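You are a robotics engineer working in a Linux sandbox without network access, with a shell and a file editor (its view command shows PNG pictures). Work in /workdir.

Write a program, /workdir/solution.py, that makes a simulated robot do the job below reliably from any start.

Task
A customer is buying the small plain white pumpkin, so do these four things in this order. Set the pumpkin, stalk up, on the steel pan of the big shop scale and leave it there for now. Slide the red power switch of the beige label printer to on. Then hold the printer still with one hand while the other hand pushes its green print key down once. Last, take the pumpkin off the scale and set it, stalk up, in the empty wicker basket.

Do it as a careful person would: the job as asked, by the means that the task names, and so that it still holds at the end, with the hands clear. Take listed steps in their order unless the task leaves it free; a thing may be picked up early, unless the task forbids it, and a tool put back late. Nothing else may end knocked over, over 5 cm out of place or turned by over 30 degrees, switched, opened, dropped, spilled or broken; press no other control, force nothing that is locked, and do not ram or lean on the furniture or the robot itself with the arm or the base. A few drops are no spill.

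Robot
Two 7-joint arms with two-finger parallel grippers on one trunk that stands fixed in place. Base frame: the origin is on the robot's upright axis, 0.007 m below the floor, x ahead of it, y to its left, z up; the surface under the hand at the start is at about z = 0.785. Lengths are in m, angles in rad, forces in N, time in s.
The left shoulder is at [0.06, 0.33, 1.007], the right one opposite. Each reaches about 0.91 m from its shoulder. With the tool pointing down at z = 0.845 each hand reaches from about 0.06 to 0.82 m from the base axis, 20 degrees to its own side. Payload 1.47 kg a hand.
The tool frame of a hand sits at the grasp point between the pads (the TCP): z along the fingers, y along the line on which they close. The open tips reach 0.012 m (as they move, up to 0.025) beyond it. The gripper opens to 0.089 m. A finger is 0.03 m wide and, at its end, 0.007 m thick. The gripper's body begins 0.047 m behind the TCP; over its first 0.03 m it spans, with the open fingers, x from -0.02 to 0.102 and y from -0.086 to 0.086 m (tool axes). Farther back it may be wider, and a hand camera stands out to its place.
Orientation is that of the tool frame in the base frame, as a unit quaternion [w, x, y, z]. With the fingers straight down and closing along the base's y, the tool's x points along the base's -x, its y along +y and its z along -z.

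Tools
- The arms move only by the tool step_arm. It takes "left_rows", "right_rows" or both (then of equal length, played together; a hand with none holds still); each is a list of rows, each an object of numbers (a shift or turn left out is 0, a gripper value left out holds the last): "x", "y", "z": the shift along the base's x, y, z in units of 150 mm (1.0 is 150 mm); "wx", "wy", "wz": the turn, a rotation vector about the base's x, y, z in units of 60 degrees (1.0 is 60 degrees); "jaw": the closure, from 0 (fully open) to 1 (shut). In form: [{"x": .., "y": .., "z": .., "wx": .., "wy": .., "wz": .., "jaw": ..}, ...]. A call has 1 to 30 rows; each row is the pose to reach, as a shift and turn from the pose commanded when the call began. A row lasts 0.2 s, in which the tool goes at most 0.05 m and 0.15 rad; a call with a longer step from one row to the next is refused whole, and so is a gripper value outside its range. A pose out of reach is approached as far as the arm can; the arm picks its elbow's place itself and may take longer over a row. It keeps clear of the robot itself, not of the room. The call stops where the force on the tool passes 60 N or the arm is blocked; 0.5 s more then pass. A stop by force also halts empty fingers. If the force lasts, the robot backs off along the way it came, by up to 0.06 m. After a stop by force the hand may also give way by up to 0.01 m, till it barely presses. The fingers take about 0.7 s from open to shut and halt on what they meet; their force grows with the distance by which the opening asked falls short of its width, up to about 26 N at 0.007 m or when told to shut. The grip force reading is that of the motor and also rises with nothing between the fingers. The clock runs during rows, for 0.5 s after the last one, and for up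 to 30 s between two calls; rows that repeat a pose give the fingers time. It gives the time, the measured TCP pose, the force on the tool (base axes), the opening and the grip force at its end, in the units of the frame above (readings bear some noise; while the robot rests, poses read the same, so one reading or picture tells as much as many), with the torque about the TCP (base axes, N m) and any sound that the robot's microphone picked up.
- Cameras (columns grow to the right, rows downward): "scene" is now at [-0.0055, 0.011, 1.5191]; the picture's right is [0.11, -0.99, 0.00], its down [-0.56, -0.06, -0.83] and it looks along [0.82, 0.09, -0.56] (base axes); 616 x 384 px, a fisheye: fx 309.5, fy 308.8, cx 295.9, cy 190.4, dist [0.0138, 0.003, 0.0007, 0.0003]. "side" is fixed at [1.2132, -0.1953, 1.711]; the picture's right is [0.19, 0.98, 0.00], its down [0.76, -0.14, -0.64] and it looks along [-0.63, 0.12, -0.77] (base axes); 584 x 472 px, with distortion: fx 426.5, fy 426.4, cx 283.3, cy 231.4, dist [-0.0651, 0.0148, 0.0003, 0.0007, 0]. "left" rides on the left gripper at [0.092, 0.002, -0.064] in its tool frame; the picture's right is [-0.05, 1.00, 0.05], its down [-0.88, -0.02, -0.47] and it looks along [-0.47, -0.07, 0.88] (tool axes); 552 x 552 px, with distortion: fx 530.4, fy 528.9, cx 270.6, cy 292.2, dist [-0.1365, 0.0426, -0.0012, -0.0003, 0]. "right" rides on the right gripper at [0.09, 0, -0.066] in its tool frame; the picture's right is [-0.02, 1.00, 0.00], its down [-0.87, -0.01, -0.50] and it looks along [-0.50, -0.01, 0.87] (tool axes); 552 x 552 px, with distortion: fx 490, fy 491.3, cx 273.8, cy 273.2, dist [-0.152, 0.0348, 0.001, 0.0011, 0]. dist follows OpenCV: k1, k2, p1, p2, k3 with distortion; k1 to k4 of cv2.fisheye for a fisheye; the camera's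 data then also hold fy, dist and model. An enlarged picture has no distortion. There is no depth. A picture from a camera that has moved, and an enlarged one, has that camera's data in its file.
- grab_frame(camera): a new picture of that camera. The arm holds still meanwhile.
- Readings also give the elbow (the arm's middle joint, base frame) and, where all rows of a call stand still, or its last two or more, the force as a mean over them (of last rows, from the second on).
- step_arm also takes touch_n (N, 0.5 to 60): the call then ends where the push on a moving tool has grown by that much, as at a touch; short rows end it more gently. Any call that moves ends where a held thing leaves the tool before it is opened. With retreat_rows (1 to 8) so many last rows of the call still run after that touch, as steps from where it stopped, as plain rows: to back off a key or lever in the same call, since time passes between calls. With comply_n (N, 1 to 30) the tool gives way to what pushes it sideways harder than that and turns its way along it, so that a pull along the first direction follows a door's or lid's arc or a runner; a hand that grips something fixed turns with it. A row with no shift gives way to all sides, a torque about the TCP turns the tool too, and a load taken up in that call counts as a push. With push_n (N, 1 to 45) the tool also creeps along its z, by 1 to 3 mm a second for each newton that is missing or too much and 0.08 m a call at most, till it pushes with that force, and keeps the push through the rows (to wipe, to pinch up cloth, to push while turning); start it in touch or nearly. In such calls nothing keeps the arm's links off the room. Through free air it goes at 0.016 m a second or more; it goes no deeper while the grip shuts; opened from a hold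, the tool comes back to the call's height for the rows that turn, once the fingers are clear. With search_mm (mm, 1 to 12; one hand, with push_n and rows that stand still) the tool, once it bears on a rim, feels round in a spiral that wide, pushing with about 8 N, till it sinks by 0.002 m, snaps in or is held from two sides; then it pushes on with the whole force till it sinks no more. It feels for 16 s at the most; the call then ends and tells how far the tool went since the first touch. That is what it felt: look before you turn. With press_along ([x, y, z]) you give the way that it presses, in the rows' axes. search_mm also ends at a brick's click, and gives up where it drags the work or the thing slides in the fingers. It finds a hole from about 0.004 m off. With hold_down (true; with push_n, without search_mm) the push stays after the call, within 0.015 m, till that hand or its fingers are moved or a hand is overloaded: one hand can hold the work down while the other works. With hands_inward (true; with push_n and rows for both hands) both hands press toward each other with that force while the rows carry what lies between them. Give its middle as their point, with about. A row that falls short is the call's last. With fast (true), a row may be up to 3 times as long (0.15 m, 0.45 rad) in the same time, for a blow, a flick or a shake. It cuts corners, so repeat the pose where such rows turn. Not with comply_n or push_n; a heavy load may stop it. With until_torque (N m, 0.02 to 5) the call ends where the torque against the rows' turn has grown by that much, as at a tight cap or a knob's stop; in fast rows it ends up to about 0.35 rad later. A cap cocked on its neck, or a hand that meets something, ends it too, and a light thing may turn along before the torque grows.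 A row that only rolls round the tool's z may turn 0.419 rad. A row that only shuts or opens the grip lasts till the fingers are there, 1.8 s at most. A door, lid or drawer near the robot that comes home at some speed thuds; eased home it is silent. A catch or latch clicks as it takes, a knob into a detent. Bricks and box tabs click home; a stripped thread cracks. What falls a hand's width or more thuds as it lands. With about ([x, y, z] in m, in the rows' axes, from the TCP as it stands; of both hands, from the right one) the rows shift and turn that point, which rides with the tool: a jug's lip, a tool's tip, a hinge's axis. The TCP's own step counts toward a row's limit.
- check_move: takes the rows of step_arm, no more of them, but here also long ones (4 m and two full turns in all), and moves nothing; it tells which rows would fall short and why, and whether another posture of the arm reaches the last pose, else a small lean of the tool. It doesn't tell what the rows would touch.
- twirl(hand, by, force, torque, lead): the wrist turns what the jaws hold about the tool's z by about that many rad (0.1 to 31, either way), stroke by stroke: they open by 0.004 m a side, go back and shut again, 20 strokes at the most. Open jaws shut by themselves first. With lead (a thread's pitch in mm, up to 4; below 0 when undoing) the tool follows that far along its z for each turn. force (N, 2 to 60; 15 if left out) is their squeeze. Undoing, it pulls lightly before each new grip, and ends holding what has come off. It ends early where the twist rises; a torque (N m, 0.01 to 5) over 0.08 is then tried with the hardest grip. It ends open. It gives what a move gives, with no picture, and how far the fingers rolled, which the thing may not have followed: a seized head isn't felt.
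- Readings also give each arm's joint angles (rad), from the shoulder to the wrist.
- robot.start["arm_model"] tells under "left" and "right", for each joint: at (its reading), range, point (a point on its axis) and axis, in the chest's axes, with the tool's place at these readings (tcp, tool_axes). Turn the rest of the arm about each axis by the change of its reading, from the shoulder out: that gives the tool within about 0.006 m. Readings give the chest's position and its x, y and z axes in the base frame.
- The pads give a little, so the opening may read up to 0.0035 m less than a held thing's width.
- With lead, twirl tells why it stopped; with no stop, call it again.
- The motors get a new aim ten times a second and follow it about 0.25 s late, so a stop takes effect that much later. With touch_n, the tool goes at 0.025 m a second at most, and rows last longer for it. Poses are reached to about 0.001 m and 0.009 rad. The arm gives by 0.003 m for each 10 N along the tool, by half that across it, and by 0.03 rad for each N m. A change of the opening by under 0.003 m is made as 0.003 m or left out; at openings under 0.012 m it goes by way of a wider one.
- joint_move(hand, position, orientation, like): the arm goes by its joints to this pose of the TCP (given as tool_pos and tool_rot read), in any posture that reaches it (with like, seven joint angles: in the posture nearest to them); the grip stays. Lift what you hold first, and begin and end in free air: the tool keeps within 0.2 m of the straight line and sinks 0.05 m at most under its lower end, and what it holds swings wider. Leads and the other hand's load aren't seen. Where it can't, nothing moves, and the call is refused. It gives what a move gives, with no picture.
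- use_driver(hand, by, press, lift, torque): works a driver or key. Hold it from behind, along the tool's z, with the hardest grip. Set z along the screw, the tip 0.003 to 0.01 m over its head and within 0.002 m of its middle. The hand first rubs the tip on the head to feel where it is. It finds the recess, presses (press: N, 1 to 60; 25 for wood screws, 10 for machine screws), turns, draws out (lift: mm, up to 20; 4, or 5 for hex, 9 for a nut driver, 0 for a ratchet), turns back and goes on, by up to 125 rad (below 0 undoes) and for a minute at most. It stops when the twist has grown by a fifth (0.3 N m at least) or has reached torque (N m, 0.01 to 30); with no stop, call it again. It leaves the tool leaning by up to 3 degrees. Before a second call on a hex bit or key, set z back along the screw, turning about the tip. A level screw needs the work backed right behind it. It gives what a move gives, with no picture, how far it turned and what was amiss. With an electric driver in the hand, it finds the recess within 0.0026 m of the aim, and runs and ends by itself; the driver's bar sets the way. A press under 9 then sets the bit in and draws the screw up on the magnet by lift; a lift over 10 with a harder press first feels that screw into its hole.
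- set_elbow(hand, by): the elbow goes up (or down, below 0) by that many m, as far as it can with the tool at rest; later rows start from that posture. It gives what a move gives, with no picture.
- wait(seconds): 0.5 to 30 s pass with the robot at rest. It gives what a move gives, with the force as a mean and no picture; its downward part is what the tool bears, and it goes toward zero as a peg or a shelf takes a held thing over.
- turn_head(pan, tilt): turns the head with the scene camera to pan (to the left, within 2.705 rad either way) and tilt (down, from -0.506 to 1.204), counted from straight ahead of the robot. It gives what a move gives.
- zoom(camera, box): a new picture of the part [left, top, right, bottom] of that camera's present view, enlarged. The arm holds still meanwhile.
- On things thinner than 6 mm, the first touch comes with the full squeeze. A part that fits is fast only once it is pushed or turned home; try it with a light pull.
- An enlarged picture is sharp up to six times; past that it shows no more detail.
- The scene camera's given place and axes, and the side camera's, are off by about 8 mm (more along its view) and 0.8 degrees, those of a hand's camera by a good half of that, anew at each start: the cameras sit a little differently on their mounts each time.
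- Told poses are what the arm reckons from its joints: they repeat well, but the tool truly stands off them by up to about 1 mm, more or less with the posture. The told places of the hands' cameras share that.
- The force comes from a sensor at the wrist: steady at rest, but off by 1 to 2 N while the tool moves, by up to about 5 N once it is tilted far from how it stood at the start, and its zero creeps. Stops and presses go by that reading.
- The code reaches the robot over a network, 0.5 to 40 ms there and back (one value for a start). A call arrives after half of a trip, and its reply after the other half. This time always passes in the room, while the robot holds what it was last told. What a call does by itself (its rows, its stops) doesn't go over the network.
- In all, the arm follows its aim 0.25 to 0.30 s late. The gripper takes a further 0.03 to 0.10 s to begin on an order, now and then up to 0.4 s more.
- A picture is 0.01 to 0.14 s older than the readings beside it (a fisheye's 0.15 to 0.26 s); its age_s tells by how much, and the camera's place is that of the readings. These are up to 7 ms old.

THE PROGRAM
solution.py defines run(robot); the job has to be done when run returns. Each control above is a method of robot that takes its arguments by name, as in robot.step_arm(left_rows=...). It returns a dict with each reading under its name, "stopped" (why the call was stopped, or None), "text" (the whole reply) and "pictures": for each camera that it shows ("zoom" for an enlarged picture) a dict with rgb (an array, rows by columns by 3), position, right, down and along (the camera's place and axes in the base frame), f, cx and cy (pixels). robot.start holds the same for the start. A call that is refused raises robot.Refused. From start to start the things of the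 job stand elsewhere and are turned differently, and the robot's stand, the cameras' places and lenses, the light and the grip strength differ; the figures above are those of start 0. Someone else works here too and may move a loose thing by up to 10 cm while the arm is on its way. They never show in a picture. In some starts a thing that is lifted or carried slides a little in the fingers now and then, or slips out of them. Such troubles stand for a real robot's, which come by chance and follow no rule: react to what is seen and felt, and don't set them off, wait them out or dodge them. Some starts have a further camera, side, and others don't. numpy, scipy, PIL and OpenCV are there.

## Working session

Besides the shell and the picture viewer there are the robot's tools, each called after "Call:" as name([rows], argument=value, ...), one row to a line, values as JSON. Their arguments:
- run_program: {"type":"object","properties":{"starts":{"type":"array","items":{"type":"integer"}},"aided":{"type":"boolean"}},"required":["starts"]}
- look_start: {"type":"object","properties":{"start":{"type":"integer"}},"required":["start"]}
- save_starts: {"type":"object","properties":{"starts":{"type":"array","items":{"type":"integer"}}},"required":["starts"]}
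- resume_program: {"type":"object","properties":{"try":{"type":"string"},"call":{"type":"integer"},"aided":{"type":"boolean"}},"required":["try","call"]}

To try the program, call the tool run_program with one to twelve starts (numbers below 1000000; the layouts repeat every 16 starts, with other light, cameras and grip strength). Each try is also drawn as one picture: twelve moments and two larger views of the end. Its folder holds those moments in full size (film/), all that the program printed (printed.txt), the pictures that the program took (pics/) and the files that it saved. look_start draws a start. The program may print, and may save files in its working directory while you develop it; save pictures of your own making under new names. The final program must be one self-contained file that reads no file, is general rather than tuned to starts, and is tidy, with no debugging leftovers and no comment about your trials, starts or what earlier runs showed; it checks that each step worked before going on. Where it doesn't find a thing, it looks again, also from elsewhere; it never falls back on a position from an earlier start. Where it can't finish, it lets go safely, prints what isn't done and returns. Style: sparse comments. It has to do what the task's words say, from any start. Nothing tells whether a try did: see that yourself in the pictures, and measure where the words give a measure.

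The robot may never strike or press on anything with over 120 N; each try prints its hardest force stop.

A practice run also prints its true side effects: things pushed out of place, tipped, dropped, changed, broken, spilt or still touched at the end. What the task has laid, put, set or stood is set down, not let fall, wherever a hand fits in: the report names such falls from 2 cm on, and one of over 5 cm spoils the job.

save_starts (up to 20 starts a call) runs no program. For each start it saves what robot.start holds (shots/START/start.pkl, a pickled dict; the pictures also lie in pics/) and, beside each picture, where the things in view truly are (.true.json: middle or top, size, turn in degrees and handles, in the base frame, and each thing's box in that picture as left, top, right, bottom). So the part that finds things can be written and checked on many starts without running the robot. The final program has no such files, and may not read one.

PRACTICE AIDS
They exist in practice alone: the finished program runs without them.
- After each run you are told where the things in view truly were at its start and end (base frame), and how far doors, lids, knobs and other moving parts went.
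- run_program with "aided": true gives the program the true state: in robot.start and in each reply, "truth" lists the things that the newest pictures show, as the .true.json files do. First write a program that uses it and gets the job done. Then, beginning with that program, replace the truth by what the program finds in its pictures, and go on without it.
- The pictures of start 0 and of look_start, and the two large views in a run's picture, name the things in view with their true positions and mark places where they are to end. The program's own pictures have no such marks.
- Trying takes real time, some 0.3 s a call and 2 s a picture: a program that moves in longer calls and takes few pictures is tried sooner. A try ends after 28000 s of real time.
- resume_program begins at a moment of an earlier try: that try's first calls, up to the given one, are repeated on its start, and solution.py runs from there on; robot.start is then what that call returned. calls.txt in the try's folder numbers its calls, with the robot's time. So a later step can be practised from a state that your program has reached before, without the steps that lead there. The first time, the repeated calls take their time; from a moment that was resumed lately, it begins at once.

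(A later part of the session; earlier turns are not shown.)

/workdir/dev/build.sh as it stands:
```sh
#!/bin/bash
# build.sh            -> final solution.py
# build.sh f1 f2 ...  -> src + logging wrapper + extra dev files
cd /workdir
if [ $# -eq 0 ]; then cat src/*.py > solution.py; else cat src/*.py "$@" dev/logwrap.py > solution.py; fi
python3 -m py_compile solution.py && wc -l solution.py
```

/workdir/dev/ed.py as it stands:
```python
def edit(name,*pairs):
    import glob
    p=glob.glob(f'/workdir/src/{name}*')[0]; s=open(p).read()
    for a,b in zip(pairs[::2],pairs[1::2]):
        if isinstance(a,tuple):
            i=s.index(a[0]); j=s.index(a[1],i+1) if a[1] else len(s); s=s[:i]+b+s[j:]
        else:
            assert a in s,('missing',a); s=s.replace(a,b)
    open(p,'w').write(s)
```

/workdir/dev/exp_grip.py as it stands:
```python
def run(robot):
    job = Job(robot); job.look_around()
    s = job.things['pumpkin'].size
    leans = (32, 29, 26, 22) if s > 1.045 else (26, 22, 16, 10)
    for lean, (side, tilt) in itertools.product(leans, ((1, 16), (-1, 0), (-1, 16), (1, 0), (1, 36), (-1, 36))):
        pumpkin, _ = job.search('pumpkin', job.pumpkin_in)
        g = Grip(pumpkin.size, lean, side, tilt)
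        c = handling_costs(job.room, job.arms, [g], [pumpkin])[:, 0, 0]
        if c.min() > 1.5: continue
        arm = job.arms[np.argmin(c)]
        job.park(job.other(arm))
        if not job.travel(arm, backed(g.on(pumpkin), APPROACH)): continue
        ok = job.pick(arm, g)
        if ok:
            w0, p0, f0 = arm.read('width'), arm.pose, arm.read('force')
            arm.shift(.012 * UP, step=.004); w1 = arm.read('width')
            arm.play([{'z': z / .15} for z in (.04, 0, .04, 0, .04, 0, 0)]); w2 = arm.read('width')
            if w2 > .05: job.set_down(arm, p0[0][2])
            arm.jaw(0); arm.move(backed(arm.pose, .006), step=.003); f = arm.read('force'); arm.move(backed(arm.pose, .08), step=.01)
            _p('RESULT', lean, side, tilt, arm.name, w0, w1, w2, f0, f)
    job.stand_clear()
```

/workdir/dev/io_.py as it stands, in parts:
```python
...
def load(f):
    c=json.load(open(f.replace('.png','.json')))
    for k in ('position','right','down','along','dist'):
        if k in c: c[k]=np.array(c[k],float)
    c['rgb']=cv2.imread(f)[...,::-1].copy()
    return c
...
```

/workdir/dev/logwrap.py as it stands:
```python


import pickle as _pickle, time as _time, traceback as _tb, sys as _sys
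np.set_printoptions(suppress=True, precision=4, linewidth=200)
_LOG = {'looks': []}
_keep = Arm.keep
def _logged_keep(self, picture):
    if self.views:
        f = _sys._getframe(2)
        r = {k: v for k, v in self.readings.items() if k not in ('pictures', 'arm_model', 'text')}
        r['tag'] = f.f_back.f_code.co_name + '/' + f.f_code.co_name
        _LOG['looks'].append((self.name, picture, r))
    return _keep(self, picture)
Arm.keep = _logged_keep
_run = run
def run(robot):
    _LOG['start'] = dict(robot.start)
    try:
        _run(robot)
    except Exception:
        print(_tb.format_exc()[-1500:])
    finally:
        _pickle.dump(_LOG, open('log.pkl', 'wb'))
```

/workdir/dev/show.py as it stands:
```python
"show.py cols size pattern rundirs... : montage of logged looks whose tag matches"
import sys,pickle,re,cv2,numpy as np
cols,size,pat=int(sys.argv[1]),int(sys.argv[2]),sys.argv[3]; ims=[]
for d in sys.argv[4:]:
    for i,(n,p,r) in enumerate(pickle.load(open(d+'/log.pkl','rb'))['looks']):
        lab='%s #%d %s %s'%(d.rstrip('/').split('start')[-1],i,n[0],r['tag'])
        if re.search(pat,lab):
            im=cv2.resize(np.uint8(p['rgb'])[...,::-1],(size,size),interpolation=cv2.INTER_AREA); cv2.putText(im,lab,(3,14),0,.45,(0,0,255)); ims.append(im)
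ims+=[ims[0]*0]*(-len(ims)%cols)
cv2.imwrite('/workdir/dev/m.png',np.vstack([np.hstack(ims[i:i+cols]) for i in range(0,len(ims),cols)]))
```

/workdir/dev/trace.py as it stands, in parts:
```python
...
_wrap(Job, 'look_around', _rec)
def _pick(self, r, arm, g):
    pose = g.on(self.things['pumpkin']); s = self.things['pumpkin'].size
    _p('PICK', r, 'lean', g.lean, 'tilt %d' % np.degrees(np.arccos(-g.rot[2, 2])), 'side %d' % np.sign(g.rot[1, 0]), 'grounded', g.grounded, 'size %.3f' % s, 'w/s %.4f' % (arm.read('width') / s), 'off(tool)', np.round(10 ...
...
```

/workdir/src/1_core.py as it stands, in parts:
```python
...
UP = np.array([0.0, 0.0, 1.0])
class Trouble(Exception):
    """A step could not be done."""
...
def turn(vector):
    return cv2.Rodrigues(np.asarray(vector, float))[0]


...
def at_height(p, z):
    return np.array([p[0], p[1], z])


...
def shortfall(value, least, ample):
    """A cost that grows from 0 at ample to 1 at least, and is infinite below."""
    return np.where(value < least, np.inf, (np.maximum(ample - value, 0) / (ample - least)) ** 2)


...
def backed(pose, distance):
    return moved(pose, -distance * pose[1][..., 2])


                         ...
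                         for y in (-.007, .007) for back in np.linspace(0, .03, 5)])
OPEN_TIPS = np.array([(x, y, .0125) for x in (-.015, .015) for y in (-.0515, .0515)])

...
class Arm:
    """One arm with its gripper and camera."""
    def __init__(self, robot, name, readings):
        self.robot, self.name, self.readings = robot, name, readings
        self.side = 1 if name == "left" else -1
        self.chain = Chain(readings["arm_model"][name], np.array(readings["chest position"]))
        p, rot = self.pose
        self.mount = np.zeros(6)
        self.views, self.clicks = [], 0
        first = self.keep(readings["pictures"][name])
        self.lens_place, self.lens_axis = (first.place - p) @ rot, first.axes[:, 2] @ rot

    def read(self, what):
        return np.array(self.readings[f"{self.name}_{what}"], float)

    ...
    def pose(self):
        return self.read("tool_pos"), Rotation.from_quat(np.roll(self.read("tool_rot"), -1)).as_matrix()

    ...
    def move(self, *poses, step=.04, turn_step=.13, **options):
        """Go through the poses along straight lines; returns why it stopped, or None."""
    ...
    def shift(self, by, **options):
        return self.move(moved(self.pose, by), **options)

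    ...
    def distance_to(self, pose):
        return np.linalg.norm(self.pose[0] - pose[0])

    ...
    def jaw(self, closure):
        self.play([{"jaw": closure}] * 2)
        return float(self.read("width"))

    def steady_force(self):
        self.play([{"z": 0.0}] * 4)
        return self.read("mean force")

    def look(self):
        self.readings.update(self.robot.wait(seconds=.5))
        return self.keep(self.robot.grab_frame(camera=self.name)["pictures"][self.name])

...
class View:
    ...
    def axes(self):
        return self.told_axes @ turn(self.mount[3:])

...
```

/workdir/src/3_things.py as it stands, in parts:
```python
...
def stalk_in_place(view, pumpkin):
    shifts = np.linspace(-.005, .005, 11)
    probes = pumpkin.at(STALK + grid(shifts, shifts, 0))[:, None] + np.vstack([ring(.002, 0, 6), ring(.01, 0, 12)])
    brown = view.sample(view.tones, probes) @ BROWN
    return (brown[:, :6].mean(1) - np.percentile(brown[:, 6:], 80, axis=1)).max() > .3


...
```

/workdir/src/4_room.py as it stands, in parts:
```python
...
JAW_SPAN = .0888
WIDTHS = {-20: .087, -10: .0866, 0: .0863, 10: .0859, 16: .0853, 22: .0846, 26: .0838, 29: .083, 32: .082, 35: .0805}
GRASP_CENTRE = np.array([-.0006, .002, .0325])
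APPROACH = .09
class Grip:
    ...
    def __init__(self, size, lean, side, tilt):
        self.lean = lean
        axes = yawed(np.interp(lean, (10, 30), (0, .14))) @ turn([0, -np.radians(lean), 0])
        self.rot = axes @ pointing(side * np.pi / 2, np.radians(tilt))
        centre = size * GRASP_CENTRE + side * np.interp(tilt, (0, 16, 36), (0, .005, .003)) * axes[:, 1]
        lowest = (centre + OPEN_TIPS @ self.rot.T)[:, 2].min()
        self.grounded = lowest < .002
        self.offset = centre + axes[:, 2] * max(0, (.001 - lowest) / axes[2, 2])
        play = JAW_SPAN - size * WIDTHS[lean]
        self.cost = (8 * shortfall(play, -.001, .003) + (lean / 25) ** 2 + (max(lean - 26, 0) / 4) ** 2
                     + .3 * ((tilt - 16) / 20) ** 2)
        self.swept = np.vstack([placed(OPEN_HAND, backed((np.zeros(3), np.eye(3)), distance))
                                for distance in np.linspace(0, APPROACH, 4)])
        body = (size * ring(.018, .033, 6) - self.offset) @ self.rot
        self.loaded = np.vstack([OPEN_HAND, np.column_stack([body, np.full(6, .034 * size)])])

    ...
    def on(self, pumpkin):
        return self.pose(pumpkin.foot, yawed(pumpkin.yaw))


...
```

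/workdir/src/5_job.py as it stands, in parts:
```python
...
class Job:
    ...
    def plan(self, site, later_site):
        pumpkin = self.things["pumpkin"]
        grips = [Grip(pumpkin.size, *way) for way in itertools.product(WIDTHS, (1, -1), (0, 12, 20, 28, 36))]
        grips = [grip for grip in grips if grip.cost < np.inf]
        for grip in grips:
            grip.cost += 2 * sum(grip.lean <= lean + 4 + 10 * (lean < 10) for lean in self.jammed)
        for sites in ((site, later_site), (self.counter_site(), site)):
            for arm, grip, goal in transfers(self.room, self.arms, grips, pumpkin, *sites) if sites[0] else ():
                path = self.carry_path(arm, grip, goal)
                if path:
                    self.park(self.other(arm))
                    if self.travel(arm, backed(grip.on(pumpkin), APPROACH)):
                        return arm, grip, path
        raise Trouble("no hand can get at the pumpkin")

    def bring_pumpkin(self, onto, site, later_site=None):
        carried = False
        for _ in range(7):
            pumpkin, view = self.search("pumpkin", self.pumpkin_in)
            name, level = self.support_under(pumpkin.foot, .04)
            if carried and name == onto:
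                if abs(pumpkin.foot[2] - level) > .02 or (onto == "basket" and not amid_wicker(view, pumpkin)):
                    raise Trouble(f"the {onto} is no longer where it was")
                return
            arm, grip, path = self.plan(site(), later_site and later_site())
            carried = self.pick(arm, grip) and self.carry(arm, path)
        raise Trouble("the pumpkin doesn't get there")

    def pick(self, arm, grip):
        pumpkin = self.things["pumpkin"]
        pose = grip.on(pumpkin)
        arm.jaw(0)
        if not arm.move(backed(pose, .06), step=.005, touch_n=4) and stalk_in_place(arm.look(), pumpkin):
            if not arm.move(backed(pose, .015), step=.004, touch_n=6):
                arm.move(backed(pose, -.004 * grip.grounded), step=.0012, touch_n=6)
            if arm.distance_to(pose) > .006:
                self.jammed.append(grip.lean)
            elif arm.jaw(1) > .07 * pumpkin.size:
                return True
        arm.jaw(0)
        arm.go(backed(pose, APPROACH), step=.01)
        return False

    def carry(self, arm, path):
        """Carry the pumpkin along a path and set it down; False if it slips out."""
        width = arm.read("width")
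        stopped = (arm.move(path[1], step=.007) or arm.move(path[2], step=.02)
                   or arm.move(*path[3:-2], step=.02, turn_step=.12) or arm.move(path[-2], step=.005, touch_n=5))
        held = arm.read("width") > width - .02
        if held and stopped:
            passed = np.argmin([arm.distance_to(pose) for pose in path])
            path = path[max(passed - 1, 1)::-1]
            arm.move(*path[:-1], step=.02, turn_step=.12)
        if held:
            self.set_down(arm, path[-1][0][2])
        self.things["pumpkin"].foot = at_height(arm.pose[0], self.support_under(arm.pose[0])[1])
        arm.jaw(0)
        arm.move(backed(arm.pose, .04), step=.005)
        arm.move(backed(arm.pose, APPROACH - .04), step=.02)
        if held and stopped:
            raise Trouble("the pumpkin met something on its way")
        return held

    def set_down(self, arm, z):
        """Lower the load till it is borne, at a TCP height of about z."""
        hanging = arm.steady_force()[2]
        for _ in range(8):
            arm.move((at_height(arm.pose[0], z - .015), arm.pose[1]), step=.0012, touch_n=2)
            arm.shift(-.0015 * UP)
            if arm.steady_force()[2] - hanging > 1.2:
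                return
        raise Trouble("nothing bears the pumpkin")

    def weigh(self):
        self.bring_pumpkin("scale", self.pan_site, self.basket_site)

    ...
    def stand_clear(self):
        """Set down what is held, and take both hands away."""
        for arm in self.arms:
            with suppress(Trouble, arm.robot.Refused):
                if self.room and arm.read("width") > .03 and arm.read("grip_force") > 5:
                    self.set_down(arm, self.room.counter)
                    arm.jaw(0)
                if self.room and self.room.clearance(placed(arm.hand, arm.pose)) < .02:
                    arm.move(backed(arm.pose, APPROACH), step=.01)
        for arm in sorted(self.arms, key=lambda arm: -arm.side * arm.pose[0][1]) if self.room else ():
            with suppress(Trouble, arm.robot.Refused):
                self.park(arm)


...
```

```bash
cd /workdir && grep -E " 410.4 " runs/014_start14/calls.txt; python3 - <<'E'
import pickle
L=pickle.load(open('runs/014_start14/log.pkl','rb'))
open('dev/exp_wedge.py','w').write('''

def run(robot):
    rd = dict(robot.start); rd['arm_model'] = %r
    rd['pictures'] = robot.grab_frame(camera='right')['pictures']
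    arm = Arm(robot, 'right', rd)
    print(arm.steady_force(), arm.read('width'))
    p0 = arm.pose
    for k in range(5):
        p, rot = arm.pose
        poses = [(p - rot[:, 2] * .0007 * (i + 1), turn(rot[:, 1] * a) @ rot) for i, a in enumerate((.12, -.12, .12, -.12, 0))]
        arm.move(*poses, turn_step=.08)
        f = arm.steady_force(); print(k, (arm.pose[0] - p0[0]) @ rot, f, arm.read('width'))
        if f[2] < -1.8:
            arm.shift(-.006 * UP, step=.0012, touch_n=2)
    arm.move(backed(arm.pose, .008)); print(arm.steady_force(), arm.read('width'))
''' % L['start']['arm_model'])
E
dev/build.sh dev/exp_wedge.py
```

```text
270 410.4 s step_arm
1271 solution.py
```

Call:
resume_program(try="014_start14", call=270)

```text
start 14: the program ran to its end; ended at 437 s after 14 calls; force stops 0; side effects: the hand isn't clear of white; picture: runs/015_start14/film.png
truly, at the start (base frame, m): white pumpkin middle [0.507, -0.325, 0.822], turned 84.0 degrees; shop scale pan top [0.797, -0.26, 0.898], turned -95.0 degrees; power switch of the label printer middle [0.339, -0.156, 0.876], slid to 0.0 (shut 0.0, open 0.017); label printer middle [0.275, -0.143, 0.828], turned 123.0 degrees; print key middle [0.296, -0.092, 0.875], slid to -0.0 (shut 0.0, open 0.004); basket top [0.359, 0.291, 0.797], turned -95.0 degrees; flask cup middle [0.514, -0.513, 1.029], turned 91.0 degrees; lid of the label printer middle [0.229, -0.173, 0.872], turned to -0.0 degrees (shut 0.0, open 105.0); vacuum flask middle [0.514, -0.513, 0.92], turned 91.0 degrees; onion squash middle [0.316, -0.504, 0.857], turned -107.0 degrees; rubber stamp middle [0.53, 0.172, 0.83], turned -52.0 degrees; wicker basket middle [0.359, 0.291, 0.851], turned -95.0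 degrees; ink pad middle [0.54, 0.038, 0.796], turned -59.0 degrees; shop scale tare button middle [0.623, -0.308, 0.856], slid to -0.0 (shut 0.0, open 0.002); lid of the ink pad middle [0.605, 0.076, 0.791], turned to 180.0 degrees (shut 0.0, open 180.0); order card middle [0.524, -0.102, 0.789], turned -106.0 degrees
truly, at the end (base frame, m): white pumpkin middle [0.512, -0.316, 0.822], turned 104.0 degrees; shop scale pan top [0.797, -0.26, 0.898], turned -95.0 degrees; power switch of the label printer middle [0.339, -0.156, 0.876], slid to 0.0 (shut 0.0, open 0.017); label printer middle [0.275, -0.143, 0.828], turned 123.0 degrees; print key middle [0.296, -0.092, 0.875], slid to -0.0 (shut 0.0, open 0.004); basket top [0.359, 0.291, 0.797], turned -95.0 degrees; shop scale tare button middle [0.623, -0.308, 0.856], slid to -0.0 (shut 0.0, open 0.002); price ticket middle [0.653, -0.43, 0.789], turned -15.0 degrees; vacuum flask middle [0.514, -0.513, 0.92], turned 91.0 degrees; order card middle [0.524, -0.102, 0.789], turned -106.0 degrees; flask cup middle [0.514, -0.513, 1.029], turned 91.0 degrees; striped squash middle [0.64, -0.548, 0.829], turned -94.0 degrees; onion squash middle [0.316, -0.504, 0.857], turned -107.0 degrees; shop scale middle [0.776, -0.258, 1.007], turned -95.0 degrees; lid of the label printer middle [0.229, -0.173, 0.872], turned to -0.0 degrees (shut 0.0, open 105.0); ink pad middle [0.54, 0.038, 0.796], turned -59.0 degrees
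truly, parts that move: power switch of the label printer slides from 0 (shut) to 17 (open) mm: 0 at the start, 0 to 0 on the way, 0 at the end; print key slides from 0 (shut) to 4 (open) mm: -0 at the start, -0 to -0 on the way, -0 at the end; lid of the label printer turns from 0 (shut) to 105 (open) degrees: -0 at the start, -0 to -0 on the way, -0 at the end; shop scale tare button slides from 0 (shut) to 2 (open) mm: -0 at the start, -0 to -0 on the way, -0 at the end; lid of the ink pad turns from 0 (shut) to 180 (open) degrees: 180 at the start, 180 to 180 on the way, 180 at the end
[-0.25 -0.35 -0.43] 0.0892
0 [-0.0006 -0.0001 -0.0036] [-0.35 -0.46 -0.58] 0.0888
1 [-0.0005 -0.0005 -0.0068] [-0.27 -0.46 -0.33] 0.0888
2 [-0.0003 -0.0009 -0.0102] [-0.34 -0.35 -0.53] 0.0888
3 [-0.0005 -0.0005 -0.0139] [-0.29 -0.53 -0.49] 0.0888
4 [-0.0004 -0.     -0.0171] [-0.25 -0.43 -0.66] 0.0888
[-0.28 -0.29 -0.62] 0.0888
```

```bash
cd /workdir/dev && python3 - <<'E'
from ed import edit
edit('1','(x, y, .0125) for x','(x, y, .0105) for x',
'''        self.views, self.clicks = [], 0
''','''        self.views, self.clicks, self.unladen = [], 0, 0.0
''',
'''    def look(self):''','''    def load(self):
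        return self.unladen - self.steady_force()[2]

    def look(self):''')
edit('4',('WIDTHS = {','APPROACH'),'''WIDTHS = {-20: .0873, -10: .0866, 0: .0863, 10: .0863, 16: .0859, 22: .0847, 26: .0839, 30: .0833, 33: .082, 36: .08}
GRASP_CENTRE = np.array([-.0006, .002, .0325])
''',
('        self.grounded =','        self.swept'),'''        self.grounded = lowest < .004
        self.offset = centre + axes[:, 2] * max(-.002, (.001 - lowest) / axes[2, 2])
        self.width = size * WIDTHS[lean]
        self.cost = (8 * shortfall(JAW_SPAN - self.width, -.0002, .0025) + (lean / 25) ** 2
                     + (max(lean - 27, 0) / 3) ** 2 * (1 + tilt / 36) + .3 * ((tilt - 16) / 20) ** 2)
''')
edit('5',
'        for _ in range(7):\n','        for attempt in range(8):\n',
'self.pick(arm, grip) and','self.pick(arm, grip, .0035 + .001 * attempt) and',
('    def pick(','    def carry('),'''    def pick(self, arm, grip, tolerance):
        """Take the pumpkin just off its support. Jaws that close too far hold it only by its shoulder."""
        pumpkin = self.things["pumpkin"]
        pose = grip.on(pumpkin)
        arm.jaw(0)
        arm.unladen = arm.steady_force()[2]
        if not arm.move(backed(pose, .06), step=.005, touch_n=4) and stalk_in_place(arm.look(), pumpkin):
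            if not arm.move(backed(pose, .018), step=.004, touch_n=5) or arm.distance_to(pose) < .025:
                arm.move(backed(pose, -.005 * grip.grounded), step=.0012, touch_n=6)
            if (pose[0] - arm.pose[0]) @ pose[1][:, 2] > .005:
                self.jammed.append(grip.lean)
            elif arm.jaw(1) > grip.width - tolerance:
                arm.shift(.012 * UP, step=.004)
                if arm.read("width") > grip.width - tolerance and arm.load() > .6:
                    return True
                self.set_down(arm, pose[0][2])
        self.release(arm)
        return False

''',
'''        arm.jaw(0)
        arm.move(backed(arm.pose, .04), step=.005)
        arm.move(backed(arm.pose, APPROACH - .04), step=.02)
''','''        self.release(arm)
''',
('        hanging = arm','    def weigh'),'''        for i in range(30):
            if arm.load() < .4:
                return
            if i % 3 == 0:
                arm.move((at_height(arm.pose[0], z - .015), arm.pose[1]), step=.0012, touch_n=2)
            arm.shift(-.0012 * UP)
        raise Trouble("nothing bears the pumpkin")

    def release(self, arm):
        """Open and draw back; a pumpkin that sticks between the open jaws is rocked free."""
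        arm.jaw(0)
        start = arm.pose
        for _ in range(10):
            place, rot = arm.pose
            arm.move(backed(arm.pose, .008), step=.003)
            if arm.load() > .9:
                arm.move(*[(place - .0008 * i * rot[:, 2], turn(angle * rot[:, 1]) @ rot)
                           for i, angle in enumerate((0, .12, -.12, .12, -.12, 0))], step=.003, turn_step=.08)
            elif arm.distance_to(start) > .014:
                break
        arm.move(backed(start, APPROACH), step=.012)

''',
'''                    self.set_down(arm, self.room.counter)
                    arm.jaw(0)
                if self.room''','''                    self.set_down(arm, self.room.counter)
                    self.release(arm)
                elif self.room''',
'(0, 12, 20, 28, 36)','(0, 10, 18, 27, 36)')
s=open('trace.py').read().replace('def _pick(self, r, arm, g):','def _pick(self, r, arm, g, tol):')
open('trace.py','w').write(s)
E
cd .. && dev/build.sh dev/trace.py
```

```text
1322 solution.py
```

Call:
run_program(starts=[32,33,34,35,37,38])

```text
start 32: the program ran to its end; ended at 381 s after 223 calls; force stops 0; side effects: none; picture: runs/016_start32/film.png
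truly, at the start (base frame, m): white pumpkin middle [0.413, -0.329, 0.818], turned -29.0 degrees; shop scale pan top [0.831, -0.178, 0.893], turned -90.0 degrees; power switch of the label printer middle [0.428, -0.141, 0.872], slid to 0.0 (shut 0.0, open 0.016); label printer middle [0.38, -0.098, 0.824], turned 93.0 degrees; print key middle [0.423, -0.065, 0.871], slid to -0.0 (shut 0.0, open 0.004); basket top [0.335, 0.287, 0.794], turned 90.0 degrees; lid of the label printer middle [0.326, -0.101, 0.867], turned to -0.0 degrees (shut 0.0, open 105.0); acorn squash middle [0.395, -0.551, 0.837], turned -54.0 degrees; shop scale tare button middle [0.664, -0.24, 0.851], slid to -0.0 (shut 0.0, open 0.002)
truly, at the end (base frame, m): white pumpkin middle [0.311, 0.285, 0.826], turned -35.0 degrees; shop scale pan top [0.831, -0.178, 0.893], turned -90.0 degrees; power switch of the label printer middle [0.427, -0.125, 0.872], slid to 0.0164 (shut 0.0, open 0.016); label printer middle [0.38, -0.098, 0.824], turned 93.0 degrees; print key middle [0.423, -0.064, 0.871], slid to -0.0 (shut 0.0, open 0.004); basket top [0.335, 0.287, 0.794], turned 90.0 degrees; acorn squash middle [0.395, -0.551, 0.837], turned -54.0 degrees; lid middle [0.605, 0.661, 0.894], turned -90.0 degrees
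truly, parts that move: power switch of the label printer slides from 0 (shut) to 16 (open) mm: 0 at the start, 0 to 16.4 on the way, 16.4 at the end; print key slides from 0 (shut) to 4 (open) mm: -0 at the start, -0 to 4.1 on the way, -0 at the end; lid of the label printer turns from 0 (shut) to 105 (open) degrees: -0 at the start, -0 to -0 on the way, -0 at the end; shop scale tare button slides from 0 (shut) to 2 (open) mm: -0 at the start, -0 to -0 on the way, -0 at the end; lid of the ink pad turns from 0 (shut) to 180 (open) degrees: 180 at the start, 180 to 180 on the way, 180 at the end
Done.

start 33: the program ran to its end; ended at 1724 s after 816 calls; force stops 0; side effects: none; picture: runs/016_start33/film.png
truly, at the start (base frame, m): white pumpkin middle [0.514, -0.358, 0.741], turned -121.0 degrees; shop scale pan top [0.84, -0.03, 0.81], turned -84.0 degrees; power switch of the label printer middle [0.432, 0.083, 0.791], slid to -0.0 (shut 0.0, open 0.015); label printer middle [0.375, 0.1, 0.747], turned 119.0 degrees; print key middle [0.398, 0.145, 0.79], slid to -0.0 (shut 0.0, open 0.004); basket top [0.334, 0.401, 0.719], turned -84.0 degrees; lid of the label printer middle [0.332, 0.076, 0.787], turned to -0.0 degrees (shut 0.0, open 105.0); wicker basket middle [0.334, 0.401, 0.768], turned -84.0 degrees
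truly, at the end (base frame, m): white pumpkin middle [0.809, -0.031, 0.84], turned -59.0 degrees; shop scale pan top [0.84, -0.03, 0.81], turned -84.0 degrees; power switch of the label printer middle [0.433, 0.084, 0.791], slid to 0.0 (shut 0.0, open 0.015); label printer middle [0.376, 0.101, 0.747], turned 119.0 degrees; print key middle [0.399, 0.146, 0.79], slid to -0.0 (shut 0.0, open 0.004); basket top [0.334, 0.401, 0.719], turned -84.0 degrees; flask cup middle [0.589, -0.533, 0.929], turned 104.0 degrees; lid middle [0.584, 0.715, 0.811], turned -31.0 degrees; vacuum flask middle [0.589, -0.533, 0.83], turned 104.0 degrees
truly, parts that move: power switch of the label printer slides from 0 (shut) to 15 (open) mm: -0 at the start, -0 to -0 on the way, 0 at the end; print key slides from 0 (shut) to 4 (open) mm: -0 at the start, -0 to -0 on the way, -0 at the end; lid of the label printer turns from 0 (shut) to 105 (open) degrees: -0 at the start, -0 to -0 on the way, -0 at the end; shop scale tare button slides from 0 (shut) to 2 (open) mm: -0 at the start, -0 to -0 on the way, -0 at the end; lid of the ink pad turns from 0 (shut) to 180 (open) degrees: 180 at the start, 180 to 180 on the way, 180 at the end
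Held up: the switch doesn't go to on.
Held up: the switch doesn't go to on.
Held up: the switch doesn't go to on.
Held up: the switch doesn't go to on.
Not done: switching the printer on, pushing the print key, setting the pumpkin in the basket.

start 34: the program ran to its end; ended at 368 s after 216 calls; force stops 0; side effects: none; picture: runs/016_start34/film.png
truly, at the start (base frame, m): white pumpkin middle [0.458, -0.196, 0.754], turned 92.0 degrees; shop scale pan top [0.777, -0.153, 0.825], turned -89.0 degrees; power switch of the label printer middle [0.235, -0.104, 0.805], slid to 0.0 (shut 0.0, open 0.015); label printer middle [0.275, -0.15, 0.76], turned -94.0 degrees; print key middle [0.23, -0.176, 0.804], slid to -0.0 (shut 0.0, open 0.004); basket top [0.287, 0.234, 0.731], turned -92.0 degrees; lid of the label printer middle [0.325, -0.153, 0.801], turned to -0.0 degrees (shut 0.0, open 105.0); ink pad middle [0.495, 0.12, 0.73], turned -101.0 degrees; onion squash middle [0.497, -0.414, 0.786], turned -94.0 degrees; order card middle [0.51, -0.032, 0.724], turned -100.0 degrees; wicker basket middle [0.287, 0.234, 0.781], turned -92.0 degrees; rubber stamp middle [0.458, 0.245, 0.761], turned -87.0 degrees; lid of the ink pad middle [0.564, 0.106, 0.725], turned to 180.0 degrees (shut 0.0, open 180.0); shop scale tare button middle [0.62, -0.214, 0.785], slid to -0.0 (shut 0.0, open 0.002); full label roll middle [0.661, 0.095, 0.752], turned -101.0 degrees
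truly, at the end (base frame, m): white pumpkin middle [0.282, 0.234, 0.762], turned 136.0 degrees; shop scale pan top [0.777, -0.153, 0.825], turned -89.0 degrees; power switch of the label printer middle [0.234, -0.119, 0.805], slid to 0.0154 (shut 0.0, open 0.015); label printer middle [0.275, -0.15, 0.76], turned -94.0 degrees; print key middle [0.23, -0.176, 0.804], slid to -0.0 (shut 0.0, open 0.004); basket top [0.287, 0.234, 0.731], turned -92.0 degrees; lid middle [0.558, 0.634, 0.826], turned -89.0 degrees; seed tub middle [0.558, 0.634, 0.775], turned -89.0 degrees
truly, parts that move: power switch of the label printer slides from 0 (shut) to 15 (open) mm: 0 at the start, 0 to 15.4 on the way, 15.4 at the end; print key slides from 0 (shut) to 4 (open) mm: -0 at the start, -0 to 3.9 on the way, -0 at the end; lid of the label printer turns from 0 (shut) to 105 (open) degrees: -0 at the start, -0 to -0 on the way, -0 at the end; lid of the ink pad turns from 0 (shut) to 180 (open) degrees: 180 at the start, 180 to 180 on the way, 180 at the end; shop scale tare button slides from 0 (shut) to 2 (open) mm: -0 at the start, -0 to -0 on the way, -0 at the end
Done.

start 35: the program ran to its end; ended at 389 s after 218 calls; force stops 0; side effects: none; picture: runs/016_start35/film.png
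truly, at the start (base frame, m): white pumpkin middle [0.333, -0.284, 0.744], turned -2.0 degrees; shop scale pan top [0.789, -0.222, 0.813], turned -92.0 degrees; power switch of the label printer middle [0.286, -0.118, 0.794], slid to -0.0 (shut 0.0, open 0.015); label printer middle [0.329, -0.16, 0.749], turned -89.0 degrees; print key middle [0.288, -0.189, 0.793], slid to -0.0 (shut 0.0, open 0.004); basket top [0.351, 0.297, 0.721], turned 88.0 degrees; lid of the label printer middle [0.379, -0.159, 0.79], turned to -0.0 degrees (shut 0.0, open 105.0); ink pad middle [0.526, 0.044, 0.721], turned -135.0 degrees; rubber stamp middle [0.538, 0.16, 0.751], turned -79.0 degrees; lid of the ink pad middle [0.574, -0.005, 0.716], turned to 179.9 degrees (shut 0.0, open 180.0); order card middle [0.533, -0.09, 0.714], turned -103.0 degrees; shop scale tare button middle [0.632, -0.273, 0.775], slid to -0.0 (shut 0.0, open 0.002); wicker basket middle [0.351, 0.297, 0.771], turned 88.0 degrees; full label roll middle [0.662, 0.034, 0.742], turned -110.0 degrees; sponge middle [0.623, 0.202, 0.729]
truly, at the end (base frame, m): white pumpkin middle [0.351, 0.297, 0.751], turned 61.0 degrees; shop scale pan top [0.789, -0.222, 0.813], turned -92.0 degrees; power switch of the label printer middle [0.287, -0.133, 0.794], slid to 0.0152 (shut 0.0, open 0.015); label printer middle [0.33, -0.16, 0.749], turned -89.0 degrees; print key middle [0.288, -0.189, 0.793], slid to -0.0 (shut 0.0, open 0.004); basket top [0.351, 0.297, 0.721], turned 88.0 degrees; lid middle [0.561, 0.597, 0.815], turned -95.0 degrees
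truly, parts that move: power switch of the label printer slides from 0 (shut) to 15 (open) mm: -0 at the start, -0 to 15.2 on the way, 15.2 at the end; print key slides from 0 (shut) to 4 (open) mm: -0 at the start, -0 to 3.8 on the way, -0 at the end; lid of the label printer turns from 0 (shut) to 105 (open) degrees: -0 at the start, -0 to -0 on the way, -0 at the end; lid of the ink pad turns from 0 (shut) to 180 (open) degrees: 179.9 at the start, 179.9 to 179.9 on the way, 179.9 at the end; shop scale tare button slides from 0 (shut) to 2 (open) mm: -0 at the start, -0 to -0 on the way, -0 at the end
Done.

start 37: the program ran to its end; ended at 1482 s after 708 calls; force stops 2, the hardest at 60 N; side effects: none; picture: runs/016_start37/film.png
truly, at the start (base frame, m): white pumpkin middle [0.57, -0.172, 0.748], turned 150.0 degrees; shop scale pan top [0.845, -0.082, 0.817], turned -85.0 degrees; power switch of the label printer middle [0.403, -0.035, 0.798], slid to -0.0 (shut 0.0, open 0.015); label printer middle [0.351, -0.062, 0.754], turned 163.0 degrees; print key middle [0.336, -0.014, 0.797], slid to -0.0 (shut 0.0, open 0.004); basket top [0.338, 0.381, 0.727], turned -90.0 degrees; rubber stamp middle [0.528, 0.29, 0.756], turned -61.0 degrees; ink pad middle [0.536, 0.152, 0.726], turned -85.0 degrees; lid of the label printer middle [0.336, -0.109, 0.794], turned to -0.0 degrees (shut 0.0, open 105.0); wicker basket middle [0.338, 0.381, 0.775], turned -90.0 degrees; lid of the ink pad middle [0.603, 0.159, 0.721], turned to 180.0 degrees (shut 0.0, open 180.0); sponge middle [0.648, 0.349, 0.734]; order card middle [0.577, 0.015, 0.719], turned -96.0 degrees; enamel mug middle [0.606, 0.462, 0.757], turned -10.0 degrees
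truly, at the end (base frame, m): white pumpkin middle [0.807, -0.117, 0.847], turned 121.0 degrees; shop scale pan top [0.845, -0.082, 0.817], turned -85.0 degrees; power switch of the label printer middle [0.407, -0.031, 0.798], slid to 0.0 (shut 0.0, open 0.015); label printer middle [0.354, -0.058, 0.754], turned 163.0 degrees; print key middle [0.34, -0.01, 0.797], slid to -0.0 (shut 0.0, open 0.004); basket top [0.338, 0.381, 0.727], turned -90.0 degrees; lid middle [0.577, 0.689, 0.819], turned -78.0 degrees
truly, parts that move: power switch of the label printer slides from 0 (shut) to 15 (open) mm: -0 at the start, -0 to -0 on the way, 0 at the end; print key slides from 0 (shut) to 4 (open) mm: -0 at the start, -0 to -0 on the way, -0 at the end; lid of the label printer turns from 0 (shut) to 105 (open) degrees: -0 at the start, -0 to -0 on the way, -0 at the end; lid of the ink pad turns from 0 (shut) to 180 (open) degrees: 180 at the start, 180 to 180 on the way, 180 at the end; shop scale tare button slides from 0 (shut) to 2 (open) mm: -0 at the start, -0 to -0 on the way, -0 at the end
Held up: the switch doesn't go to on.
Held up: the left arm was held up on its way.
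Held up: the switch doesn't go to on.
Held up: the switch doesn't go to on.
Not done: switching the printer on, pushing the print key, setting the pumpkin in the basket.

start 38: the program ran to its end; ended at 559 s after 288 calls; force stops 0; side effects: none; picture: runs/016_start38/film.png
truly, at the start (base frame, m): white pumpkin middle [0.275, -0.325, 0.815], turned -92.0 degrees; shop scale pan top [0.87, -0.114, 0.891], turned -96.0 degrees; power switch of the label printer middle [0.401, 0.128, 0.869], slid to 0.0 (shut 0.0, open 0.016); label printer middle [0.426, 0.068, 0.821], turned -112.0 degrees; print key middle [0.373, 0.057, 0.868], slid to -0.0 (shut 0.0, open 0.004); basket top [0.417, 0.455, 0.791], turned -92.0 degrees; lid of the label printer middle [0.476, 0.049, 0.865], turned to -0.0 degrees (shut 0.0, open 105.0); wicker basket middle [0.417, 0.455, 0.845], turned -92.0 degrees; rubber stamp middle [0.612, 0.327, 0.823], turned -64.0 degrees
truly, at the end (base frame, m): white pumpkin middle [0.275, -0.325, 0.815], turned -92.0 degrees; shop scale pan top [0.87, -0.114, 0.891], turned -96.0 degrees; power switch of the label printer middle [0.401, 0.128, 0.869], slid to 0.0 (shut 0.0, open 0.016); label printer middle [0.426, 0.068, 0.821], turned -112.0 degrees; print key middle [0.373, 0.057, 0.868], slid to -0.0 (shut 0.0, open 0.004); basket top [0.417, 0.455, 0.791], turned -92.0 degrees; wicker basket middle [0.417, 0.455, 0.845], turned -92.0 degrees
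truly, parts that move: power switch of the label printer slides from 0 (shut) to 16 (open) mm: 0 at the start, 0 to 0 on the way, 0 at the end; print key slides from 0 (shut) to 4 (open) mm: -0 at the start, -0 to -0 on the way, -0 at the end; lid of the label printer turns from 0 (shut) to 105 (open) degrees: -0 at the start, -0 to -0 on the way, -0 at the end; shop scale tare button slides from 0 (shut) to 2 (open) mm: -0 at the start, -0 to -0 on the way, -0 at the end
Held up: the left arm was held up on its way.
Held up: the left arm was held up on its way.
Held up: the left arm was held up on its way.
Held up: the left arm was held up on its way.
Not done: setting the pumpkin on the scale, switching the printer on, pushing the print key, setting the pumpkin in the basket.
```

```bash
cd /workdir; grep -A22 -m1 "SEE printer" runs/016_start33/trace.txt | cut -c1-175; echo; grep -A18 -m1 "SEE printer" runs/016_start37/trace.txt | cut -c1-175; echo; grep -B3 -A2 STOP runs/016_start37/trace.txt | cut -c1-230; echo; head -14 runs/016_start38/trace.txt | tail -6| cut -c1-230
```

```text
SEE printer [0.3753 0.0997 0.7125] yaw 119.0 size 0.931 fit 1.78 switch -0.015624999999999363
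 171.2 r jaw<hold_printer 2  p [0.3531 0.075  0.8804] F [-0.6  0.9 -0.2] w 0.0  
 172.7 l jaw<hold_printer 2  p [0.3201 0.6802 1.1325] F [-0.4  0.5  0.3] w 0.0  
 173.6 r travel<hold_printer 1  p [0.3538 0.0751 0.8894] F [-0.7  0.7 -0.2] w 0.0  
 176.2 r travel<hold_printer 9  p [0.327  0.0824 0.8879] F [-0.9  0.9 -0.3] w 0.0  
STANDS right True fit 1.38 [-0.0012  0.0006  0.0023]
 181.5 r hold_printer<switch_on 18 {'touch_n': 3} p [0.3585 0.1354 0.8234] F [-0.4  0.6 -0.2] w 0.0  
 184.9 r hold_printer<switch_on 17 {'touch_n': 3} p [0.3586 0.1361 0.8092] F [-0.5  0.7  0.1] w 0.0  TOUCH
 186.8 r bear_down<hold_printer 6 {'push_n': 9.0, 'press_along': [0, 0, -1], 'hold_down': True} p [0.3586 0.1361 0.8092] F [-3.  -2.7  9.1] w 0.0  
 188.6 r bear_down<hold_printer 6 {'push_n': 18, 'press_along': [0, 0, -1], 'hold_down': True} p [0.3585 0.1359 0.8091] F [-4.  -4.4 18.2] w 0.0  
 190.3 r bear_down<hold_printer 6 {'push_n': 18, 'press_along': [0, 0, -1], 'hold_down': True} p [0.3584 0.1358 0.8091] F [-2.5 -2.6 18.6] w 0.0  
 195.4 l travel<hold_printer 22  p [0.4592 0.1517 0.926 ] F [ 0.  -0.7  0.5] w 0.0  
 196.8 l travel<hold_printer 3  p [0.4777 0.0797 0.8964] F [ 0.2 -0.6  0. ] w 0.0  
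STANDS left False fit 0.39 [ 0.001   0.0005 -0.0002]
 199.9 r lift_off<hold_printer 7  p [0.3569 0.1332 0.8378] F [-0.6  0.8 -0.2] w 0.0  
 201.9 r lift_off<hold_printer 3  p [0.3253 0.0818 0.9029] F [-0.8  1.   0. ] w 0.0  
 207.6 r travel<park 22  p [ 0.3219 -0.4962  1.0776] F [-0.6 -0.1  0.5] w 0.0  
 209.6 r travel<park 7  p [ 0.3193 -0.6794  1.1326] F [-0.5 -0.2  0.3] w 0.0  
 212.4 l travel<look_down 7  p [0.3438 0.1325 0.8814] F [-0.2 -0.5  1.1] w 0.0  
 214.0 l jaw<look_down 2  p [0.3438 0.1325 0.8814] F [-0.4 -0.1  1. ] w 0.0888  
SEE printer [0.3749 0.1005 0.7125] yaw 119.0 size 0.934 fit 1.68 switch -0.015624999999999363
 220.6 l travel<park 22  p [0.3204 0.6569 1.1227] F [-0.9  0.4  0.7] w 0.0888  
 221.4 l travel<park 1  p [0.3205 0.6796 1.1316] F [-0.6  0.4  0.3] w 0.0888  

SEE printer [ 0.3509 -0.062   0.7184] yaw 163.1 size 0.937 fit 1.77 switch -0.04687499999999937
 166.2 r jaw<hold_printer 2  p [ 0.3231 -0.0945  0.8881] F [ 0.3  0.2 -0.5] w 0.0  
 167.8 l jaw<hold_printer 2  p [0.3205 0.6797 1.1382] F [ 0.3 -0.1 -0.4] w 0.0  
 172.8 r travel<hold_printer 22  p [ 0.3149 -0.0402  0.9164] F [ 0.2  0.  -0.3] w 0.0  
STANDS right True fit 1.40 [-0.0017  0.0002 -0.0001]
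 178.3 r hold_printer<switch_on 19 {'touch_n': 3} p [ 0.3286 -0.0446  0.8265] F [-0.2 -0.1 -0.4] w 0.0  
 181.3 r hold_printer<switch_on 17 {'touch_n': 3} p [ 0.3286 -0.044   0.8157] F [ 0.3  0.4 -0.4] w 0.0  TOUCH
 183.1 r bear_down<hold_printer 6 {'push_n': 9.0, 'press_along': [0, 0, -1], 'hold_down': True} p [ 0.3288 -0.0438  0.8157] F [-2.3 -3.4  9.8] w 0.0  
 184.9 r bear_down<hold_printer 6 {'push_n': 18, 'press_along': [0, 0, -1], 'hold_down': True} p [ 0.3288 -0.0438  0.8156] F [-2.2 -3.7 16.2] w 0.0  
 186.7 r bear_down<hold_printer 6 {'push_n': 18, 'press_along': [0, 0, -1], 'hold_down': True} p [ 0.3287 -0.0439  0.8157] F [-1.3 -3.5 17.9] w 0.0  
 191.8 l travel<hold_printer 22  p [0.4257 0.117  0.9322] F [ 0.9 -0.2 -0.5] w 0.0  
 194.0 l travel<hold_printer 4  p [0.4443 0.0166 0.8952] F [ 0.6  0.5 -0.2] w 0.0  
STANDS left False fit 0.36 [0.0013 0.002  0.0011]
 197.1 r lift_off<hold_printer 7  p [ 0.3272 -0.0466  0.8465] F [ 0.1  0.3 -0.7] w 0.0  
 198.2 r lift_off<hold_printer 3  p [ 0.3141 -0.0425  0.936 ] F [ 0.3  0.1 -0.3] w 0.0  
 204.1 l travel<park 22  p [0.3389 0.5773 1.1009] F [ 0.6  0.  -0.6] w 0.0  
 205.5 l travel<park 4  p [0.3202 0.6799 1.1388] F [ 0.1  0.  -0.5] w 0.0  
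 210.6 r travel<look_down 22  p [ 0.3226 -0.0946  0.8886] F [ 0.1  0.1 -0.4] w 0.0  
 212.2 r jaw<look_down 2  p [ 0.3226 -0.0946  0.8885] F [ 0.   0.2 -0.6] w 0.0888  

 622.4 r bear_down<hold_printer 6 {'push_n': 18, 'press_along': [0, 0, -1], 'hold_down': True} p [ 0.3306 -0.0413  0.8159] F [ 0.6 -0.2  8.7] w 0.0  
 624.2 r bear_down<hold_printer 6 {'push_n': 18, 'press_along': [0, 0, -1], 'hold_down': True} p [ 0.3308 -0.0411  0.8158] F [-4.7 -5.1 20.7] w 0.0  
 630.5 l travel<hold_printer 22  p [0.4275 0.1196 0.9326] F [ 0.   0.1 -0.6] w 0.0  
 634.0 l travel<hold_printer 4  p [0.4486 0.0185 0.8949] F [ 0.   0.  -1.1] w 0.0  STOP stopped in row 4 (right hand): the force on the tool passed its limit at 60 N (the reading
 636.4 r stand_clear 9  p [ 0.3155 -0.0395  0.9056] F [ 0.4 -0.1 -0.8] w 0.0  
 642.4 r travel<park 22  p [ 0.318  -0.386   1.1036] F [ 0.  -0.2 -0.6] w 0.0  
--
STANDS right True fit 1.39 [-0.0023 -0.      0.0003]
1225.5 r hold_printer<switch_on 18 {'touch_n': 3} p [ 0.3317 -0.0402  0.8272] F [-0.1  0.6 -0.4] w 0.0  
1228.4 r hold_printer<switch_on 17 {'touch_n': 3} p [ 0.3319 -0.0397  0.8155] F [-0.1  0.5 -0.6] w 0.0  TOUCH
1230.0 r bear_down<hold_printer 6 {'push_n': 9.0, 'press_along': [0, 0, -1], 'hold_down': True} p [ 0.3312 -0.0403  0.8159] F [-0.3  0.  -0.8] w 0.0  STOP stopped in row 6 (right hand): the force on the tool passed its limit at 60
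1231.8 r bear_down<hold_printer 6 {'push_n': 18, 'press_along': [0, 0, -1], 'hold_down': True} p [ 0.3326 -0.0362  0.8156] F [-6.1 -1.7 23.1] w 0.0  
1233.6 r bear_down<hold_printer 6 {'push_n': 18, 'press_along': [0, 0, -1], 'hold_down': True} p [ 0.3323 -0.0366  0.8157] F [-1.2 -0.3 17.5] w 0.0  

  25.3 r look_around 5  p [ 0.3501 -0.287   1.4168] F [ 0.  -0.3 -0.5] w 0.0888  
  28.9 r look_around 6  p [ 0.504  -0.1575  1.3671] F [-0.4 -0.5 -0.3] w 0.0888  
  31.7 r look_around 6  p [ 0.3528 -0.1227  1.3924] F [ 0.6 -0.5 -0.8] w 0.0888  
  36.1 l look_around 1  p [0.4903 0.4962 1.379 ] F [ 0.3 -0.2  0. ] w 0.0888  
  38.7 l look_around 5  p [0.3132 0.5166 1.4113] F [ 0.8  0.  -0.2] w 0.0888  
  41.5 l look_around 6  p [0.3199 0.4085 1.4162] F [0.1 0.  0. ] w 0.0888  
```

```bash
cd /workdir && grep -E "bear_down" runs/016_start37/trace.txt | cut -c1-175 | awk '{print $1,$2,$6,$(NF-6),$(NF-5),$(NF-4),$(NF-3),$(NF-2),$(NF-1)}' | paste - - - | head -20; python3 dev/show.py 4 380 "#2[23] " runs/016_start33 runs/016_start37 runs/016_start32 runs/016_start35; python3 - <<'E'
import pickle
L=pickle.load(open('/workdir/runs/016_start38/log.pkl','rb'))
print(L['start']['head pan, tilt'], L['start']['left_joint angles'])
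for n,p,r in L['looks'][7:9]: print(n, r['left_joint angles'], r['left_elbow'], r['left_tool_pos'])
L=pickle.load(open('/workdir/runs/012_start6/log.pkl','rb'))
print(L['start']['head pan, tilt'])
for n,p,r in L['looks'][7:11]: print(n, r['left_joint angles'], r['left_elbow'], r['left_tool_pos'])
L=pickle.load(open('/workdir/runs/016_start37/log.pkl','rb'))
for n,p,r in L['looks'][23:24]: print({k:v for k,v in r.items() if k.startswith('right')})
E
```

```text
183.1 r 9.0, 0.8157] F [-2.3 -3.4 9.8] w	184.9 r 18, 0.8156] F [-2.2 -3.7 16.2] w	186.7 r 18, 0.8157] F [-1.3 -3.5 17.9] w
231.6 r 9.0, 0.8156] F [-1.7 -2.6 7.3] w	233.3 r 18, 0.8156] F [-4. -4.4 17.5] w	235.1 r 18, 0.8156] F [-1.6 -3.4 17.4] w
279.8 r 13.0, 0.8157] F [-3. -5. 14.2] w	281.6 r 26, 0.8157] F [-4.2 -7. 25.3] w	283.4 r 26, 0.8158] F [-2.7 -4.3 25.2] w
328.5 r 17.0, 0.8155] F [-4.5 -6.8 16.5] w	330.3 r 34, F [-4.9 -9.8 34. ] w	332.1 r 34, 0.8155] F [-3.3 -7.5 33.9] w
376.9 r 20.0, 0.8157] F [-4.7 -7.2 18.7] w	378.7 r 40, [ -6.1 -11.6 39. ] w	380.5 r 40, 0.8158] F [-5. -8. 41.9] w
566.8 r 9.0, 0.8154] F [-10.3 -11.5 27.4] w	568.6 r 18, 0.8156] F [0.3 0.9 2.8] w	570.4 r 18, F [ -8.3 -10.8 36.7] w
620.6 r 9.0, 0.8156] F [-7.7 -9.3 20.7] w	622.4 r 18, F [ 0.6 -0.2 8.7] w	624.2 r 18, 0.8158] F [-4.7 -5.1 20.7] w
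812.8 r 9.0, 0.8156] F [-0.2 0.4 5.6] w	814.6 r 18, 0.8155] F [-7.1 -7.8 25.3] w	816.4 r 18, F [-0.4 0.6 12. ] w
864.1 r 9.0, 0.8157] F [-9.4 -7.7 23.4] w	865.9 r 18, F [ 0.4 -0.5 12.1] w	867.8 r 18, 0.8157] F [-3.5 -4.3 22.4] w
915.5 r 13.0, 0.8157] F [-10.1 -10.9 28.4] w	917.3 r 26, 0.8157] F [-4.4 -5.8 23.3] w	919.1 r 26, 0.8158] F [-1.7 -2.4 22.9] w
969.4 r 17.0, F [ -9.3 -10.7 28.1] w	971.1 r 34, F [-5. -6.1 29. ] w	972.9 r 34, 0.8158] F [-6.6 -6.6 38.9] w
1021.3 r 20.0, F [ -9.9 -11.4 28.7] w	1023.0 r 40, F [ -9. -12.6 44.2] w	1024.8 r 40, 0.8157] F [-2.8 -4.1 36.7] w
1230.0 r 9.0, 0.0 STOP stopped in row 6	1231.8 r 18, 0.8156] F [-6.1 -1.7 23.1] w	1233.6 r 18, 0.8157] F [-1.2 -0.3 17.5] w
1281.4 r 9.0, F [ -7.1 -10.6 24.5] w	1283.2 r 18, 0.8159] F [-0.1 0.8 11.8] w	1285.0 r 18, 0.8159] F [-3.2 -3.3 21.4] w
1334.7 r 13.0, 0.8158] F [-11.7 -11.6 32.8] w	1336.5 r 26, 0.8159] F [-2.6 -4.1 24.5] w	1338.3 r 26, 0.8159] F [-1.6 -1.7 26.2] w
1388.6 r 17.0, 0.8158] F [-10. -8.9 25.8] w	1390.4 r 34, 0.8158] F [-7.6 -9. 33.8] w	1392.2 r 34, 0.8159] F [-1.5 -2.3 30.2] w
1440.8 r 20.0, 0.8157] F [-10.5 -11. 29.7] w	1442.6 r 40, 0.8157] F [-11.2 -12.9 46.3] w	1444.4 r 40, 0.8159] F [-0.1 -2.8 33.5] w
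[0.269, 0.864] [1.033, -0.628, -0.382, 2.061, -0.222, 1.67, -2.445]
left [-0.195, -0.183, -0.012, 1.262, -0.312, 1.491, 0.648] [0.0581, 0.3301, 1.305] [0.4903, 0.4962, 1.379]
left [-0.216, -0.421, -0.134, 1.22, -0.272, 1.838, 0.311] [-0.012, 0.3212, 1.2962] [0.3126, 0.5168, 1.4124]
[0.101, 0.766]
left [-0.159, -0.201, -0.024, 1.299, -0.433, 1.503, 0.635] [0.0529, 0.3299, 1.3052] [0.4787, 0.5118, 1.3763]
left [-0.178, -0.473, -0.126, 1.311, -0.41, 1.789, 0.274] [-0.0271, 0.321, 1.2921] [0.3026, 0.5333, 1.4096]
left [0.058, -0.471, -0.185, 1.203, -0.14, 1.909, -0.129] [-0.026, 0.345, 1.292] [0.3221, 0.4285, 1.4138]
left [0.042, -0.284, 0.01, 1.482, -0.178, 1.239, 0.26] [0.0279, 0.331, 1.3031] [0.537, 0.3407, 1.3642]
{'right_tool_pos': [0.3287, -0.0439, 0.8157], 'right_tool_rot': [0.074, 0.146, 0.986, -0.009], 'right_force': [-1.4, -3.5, 17.8], 'right_torque': [-0.14, 0.24, 0.04], 'right_width': 0.0, 'right_grip_force': 22.8, 'right_joint angles': [1.03, -0.01, -0.173, 2.569, -0.271, 0.534, -1.759], 'right_elbow': [0.0928, -0.2929, 1.3009], 'right_mean force': [-1.23, -3.55, 17.79], "right joints allow a turn about the tool's z of": [4.712, -1.222], 'right_still pressing with': 18}
```

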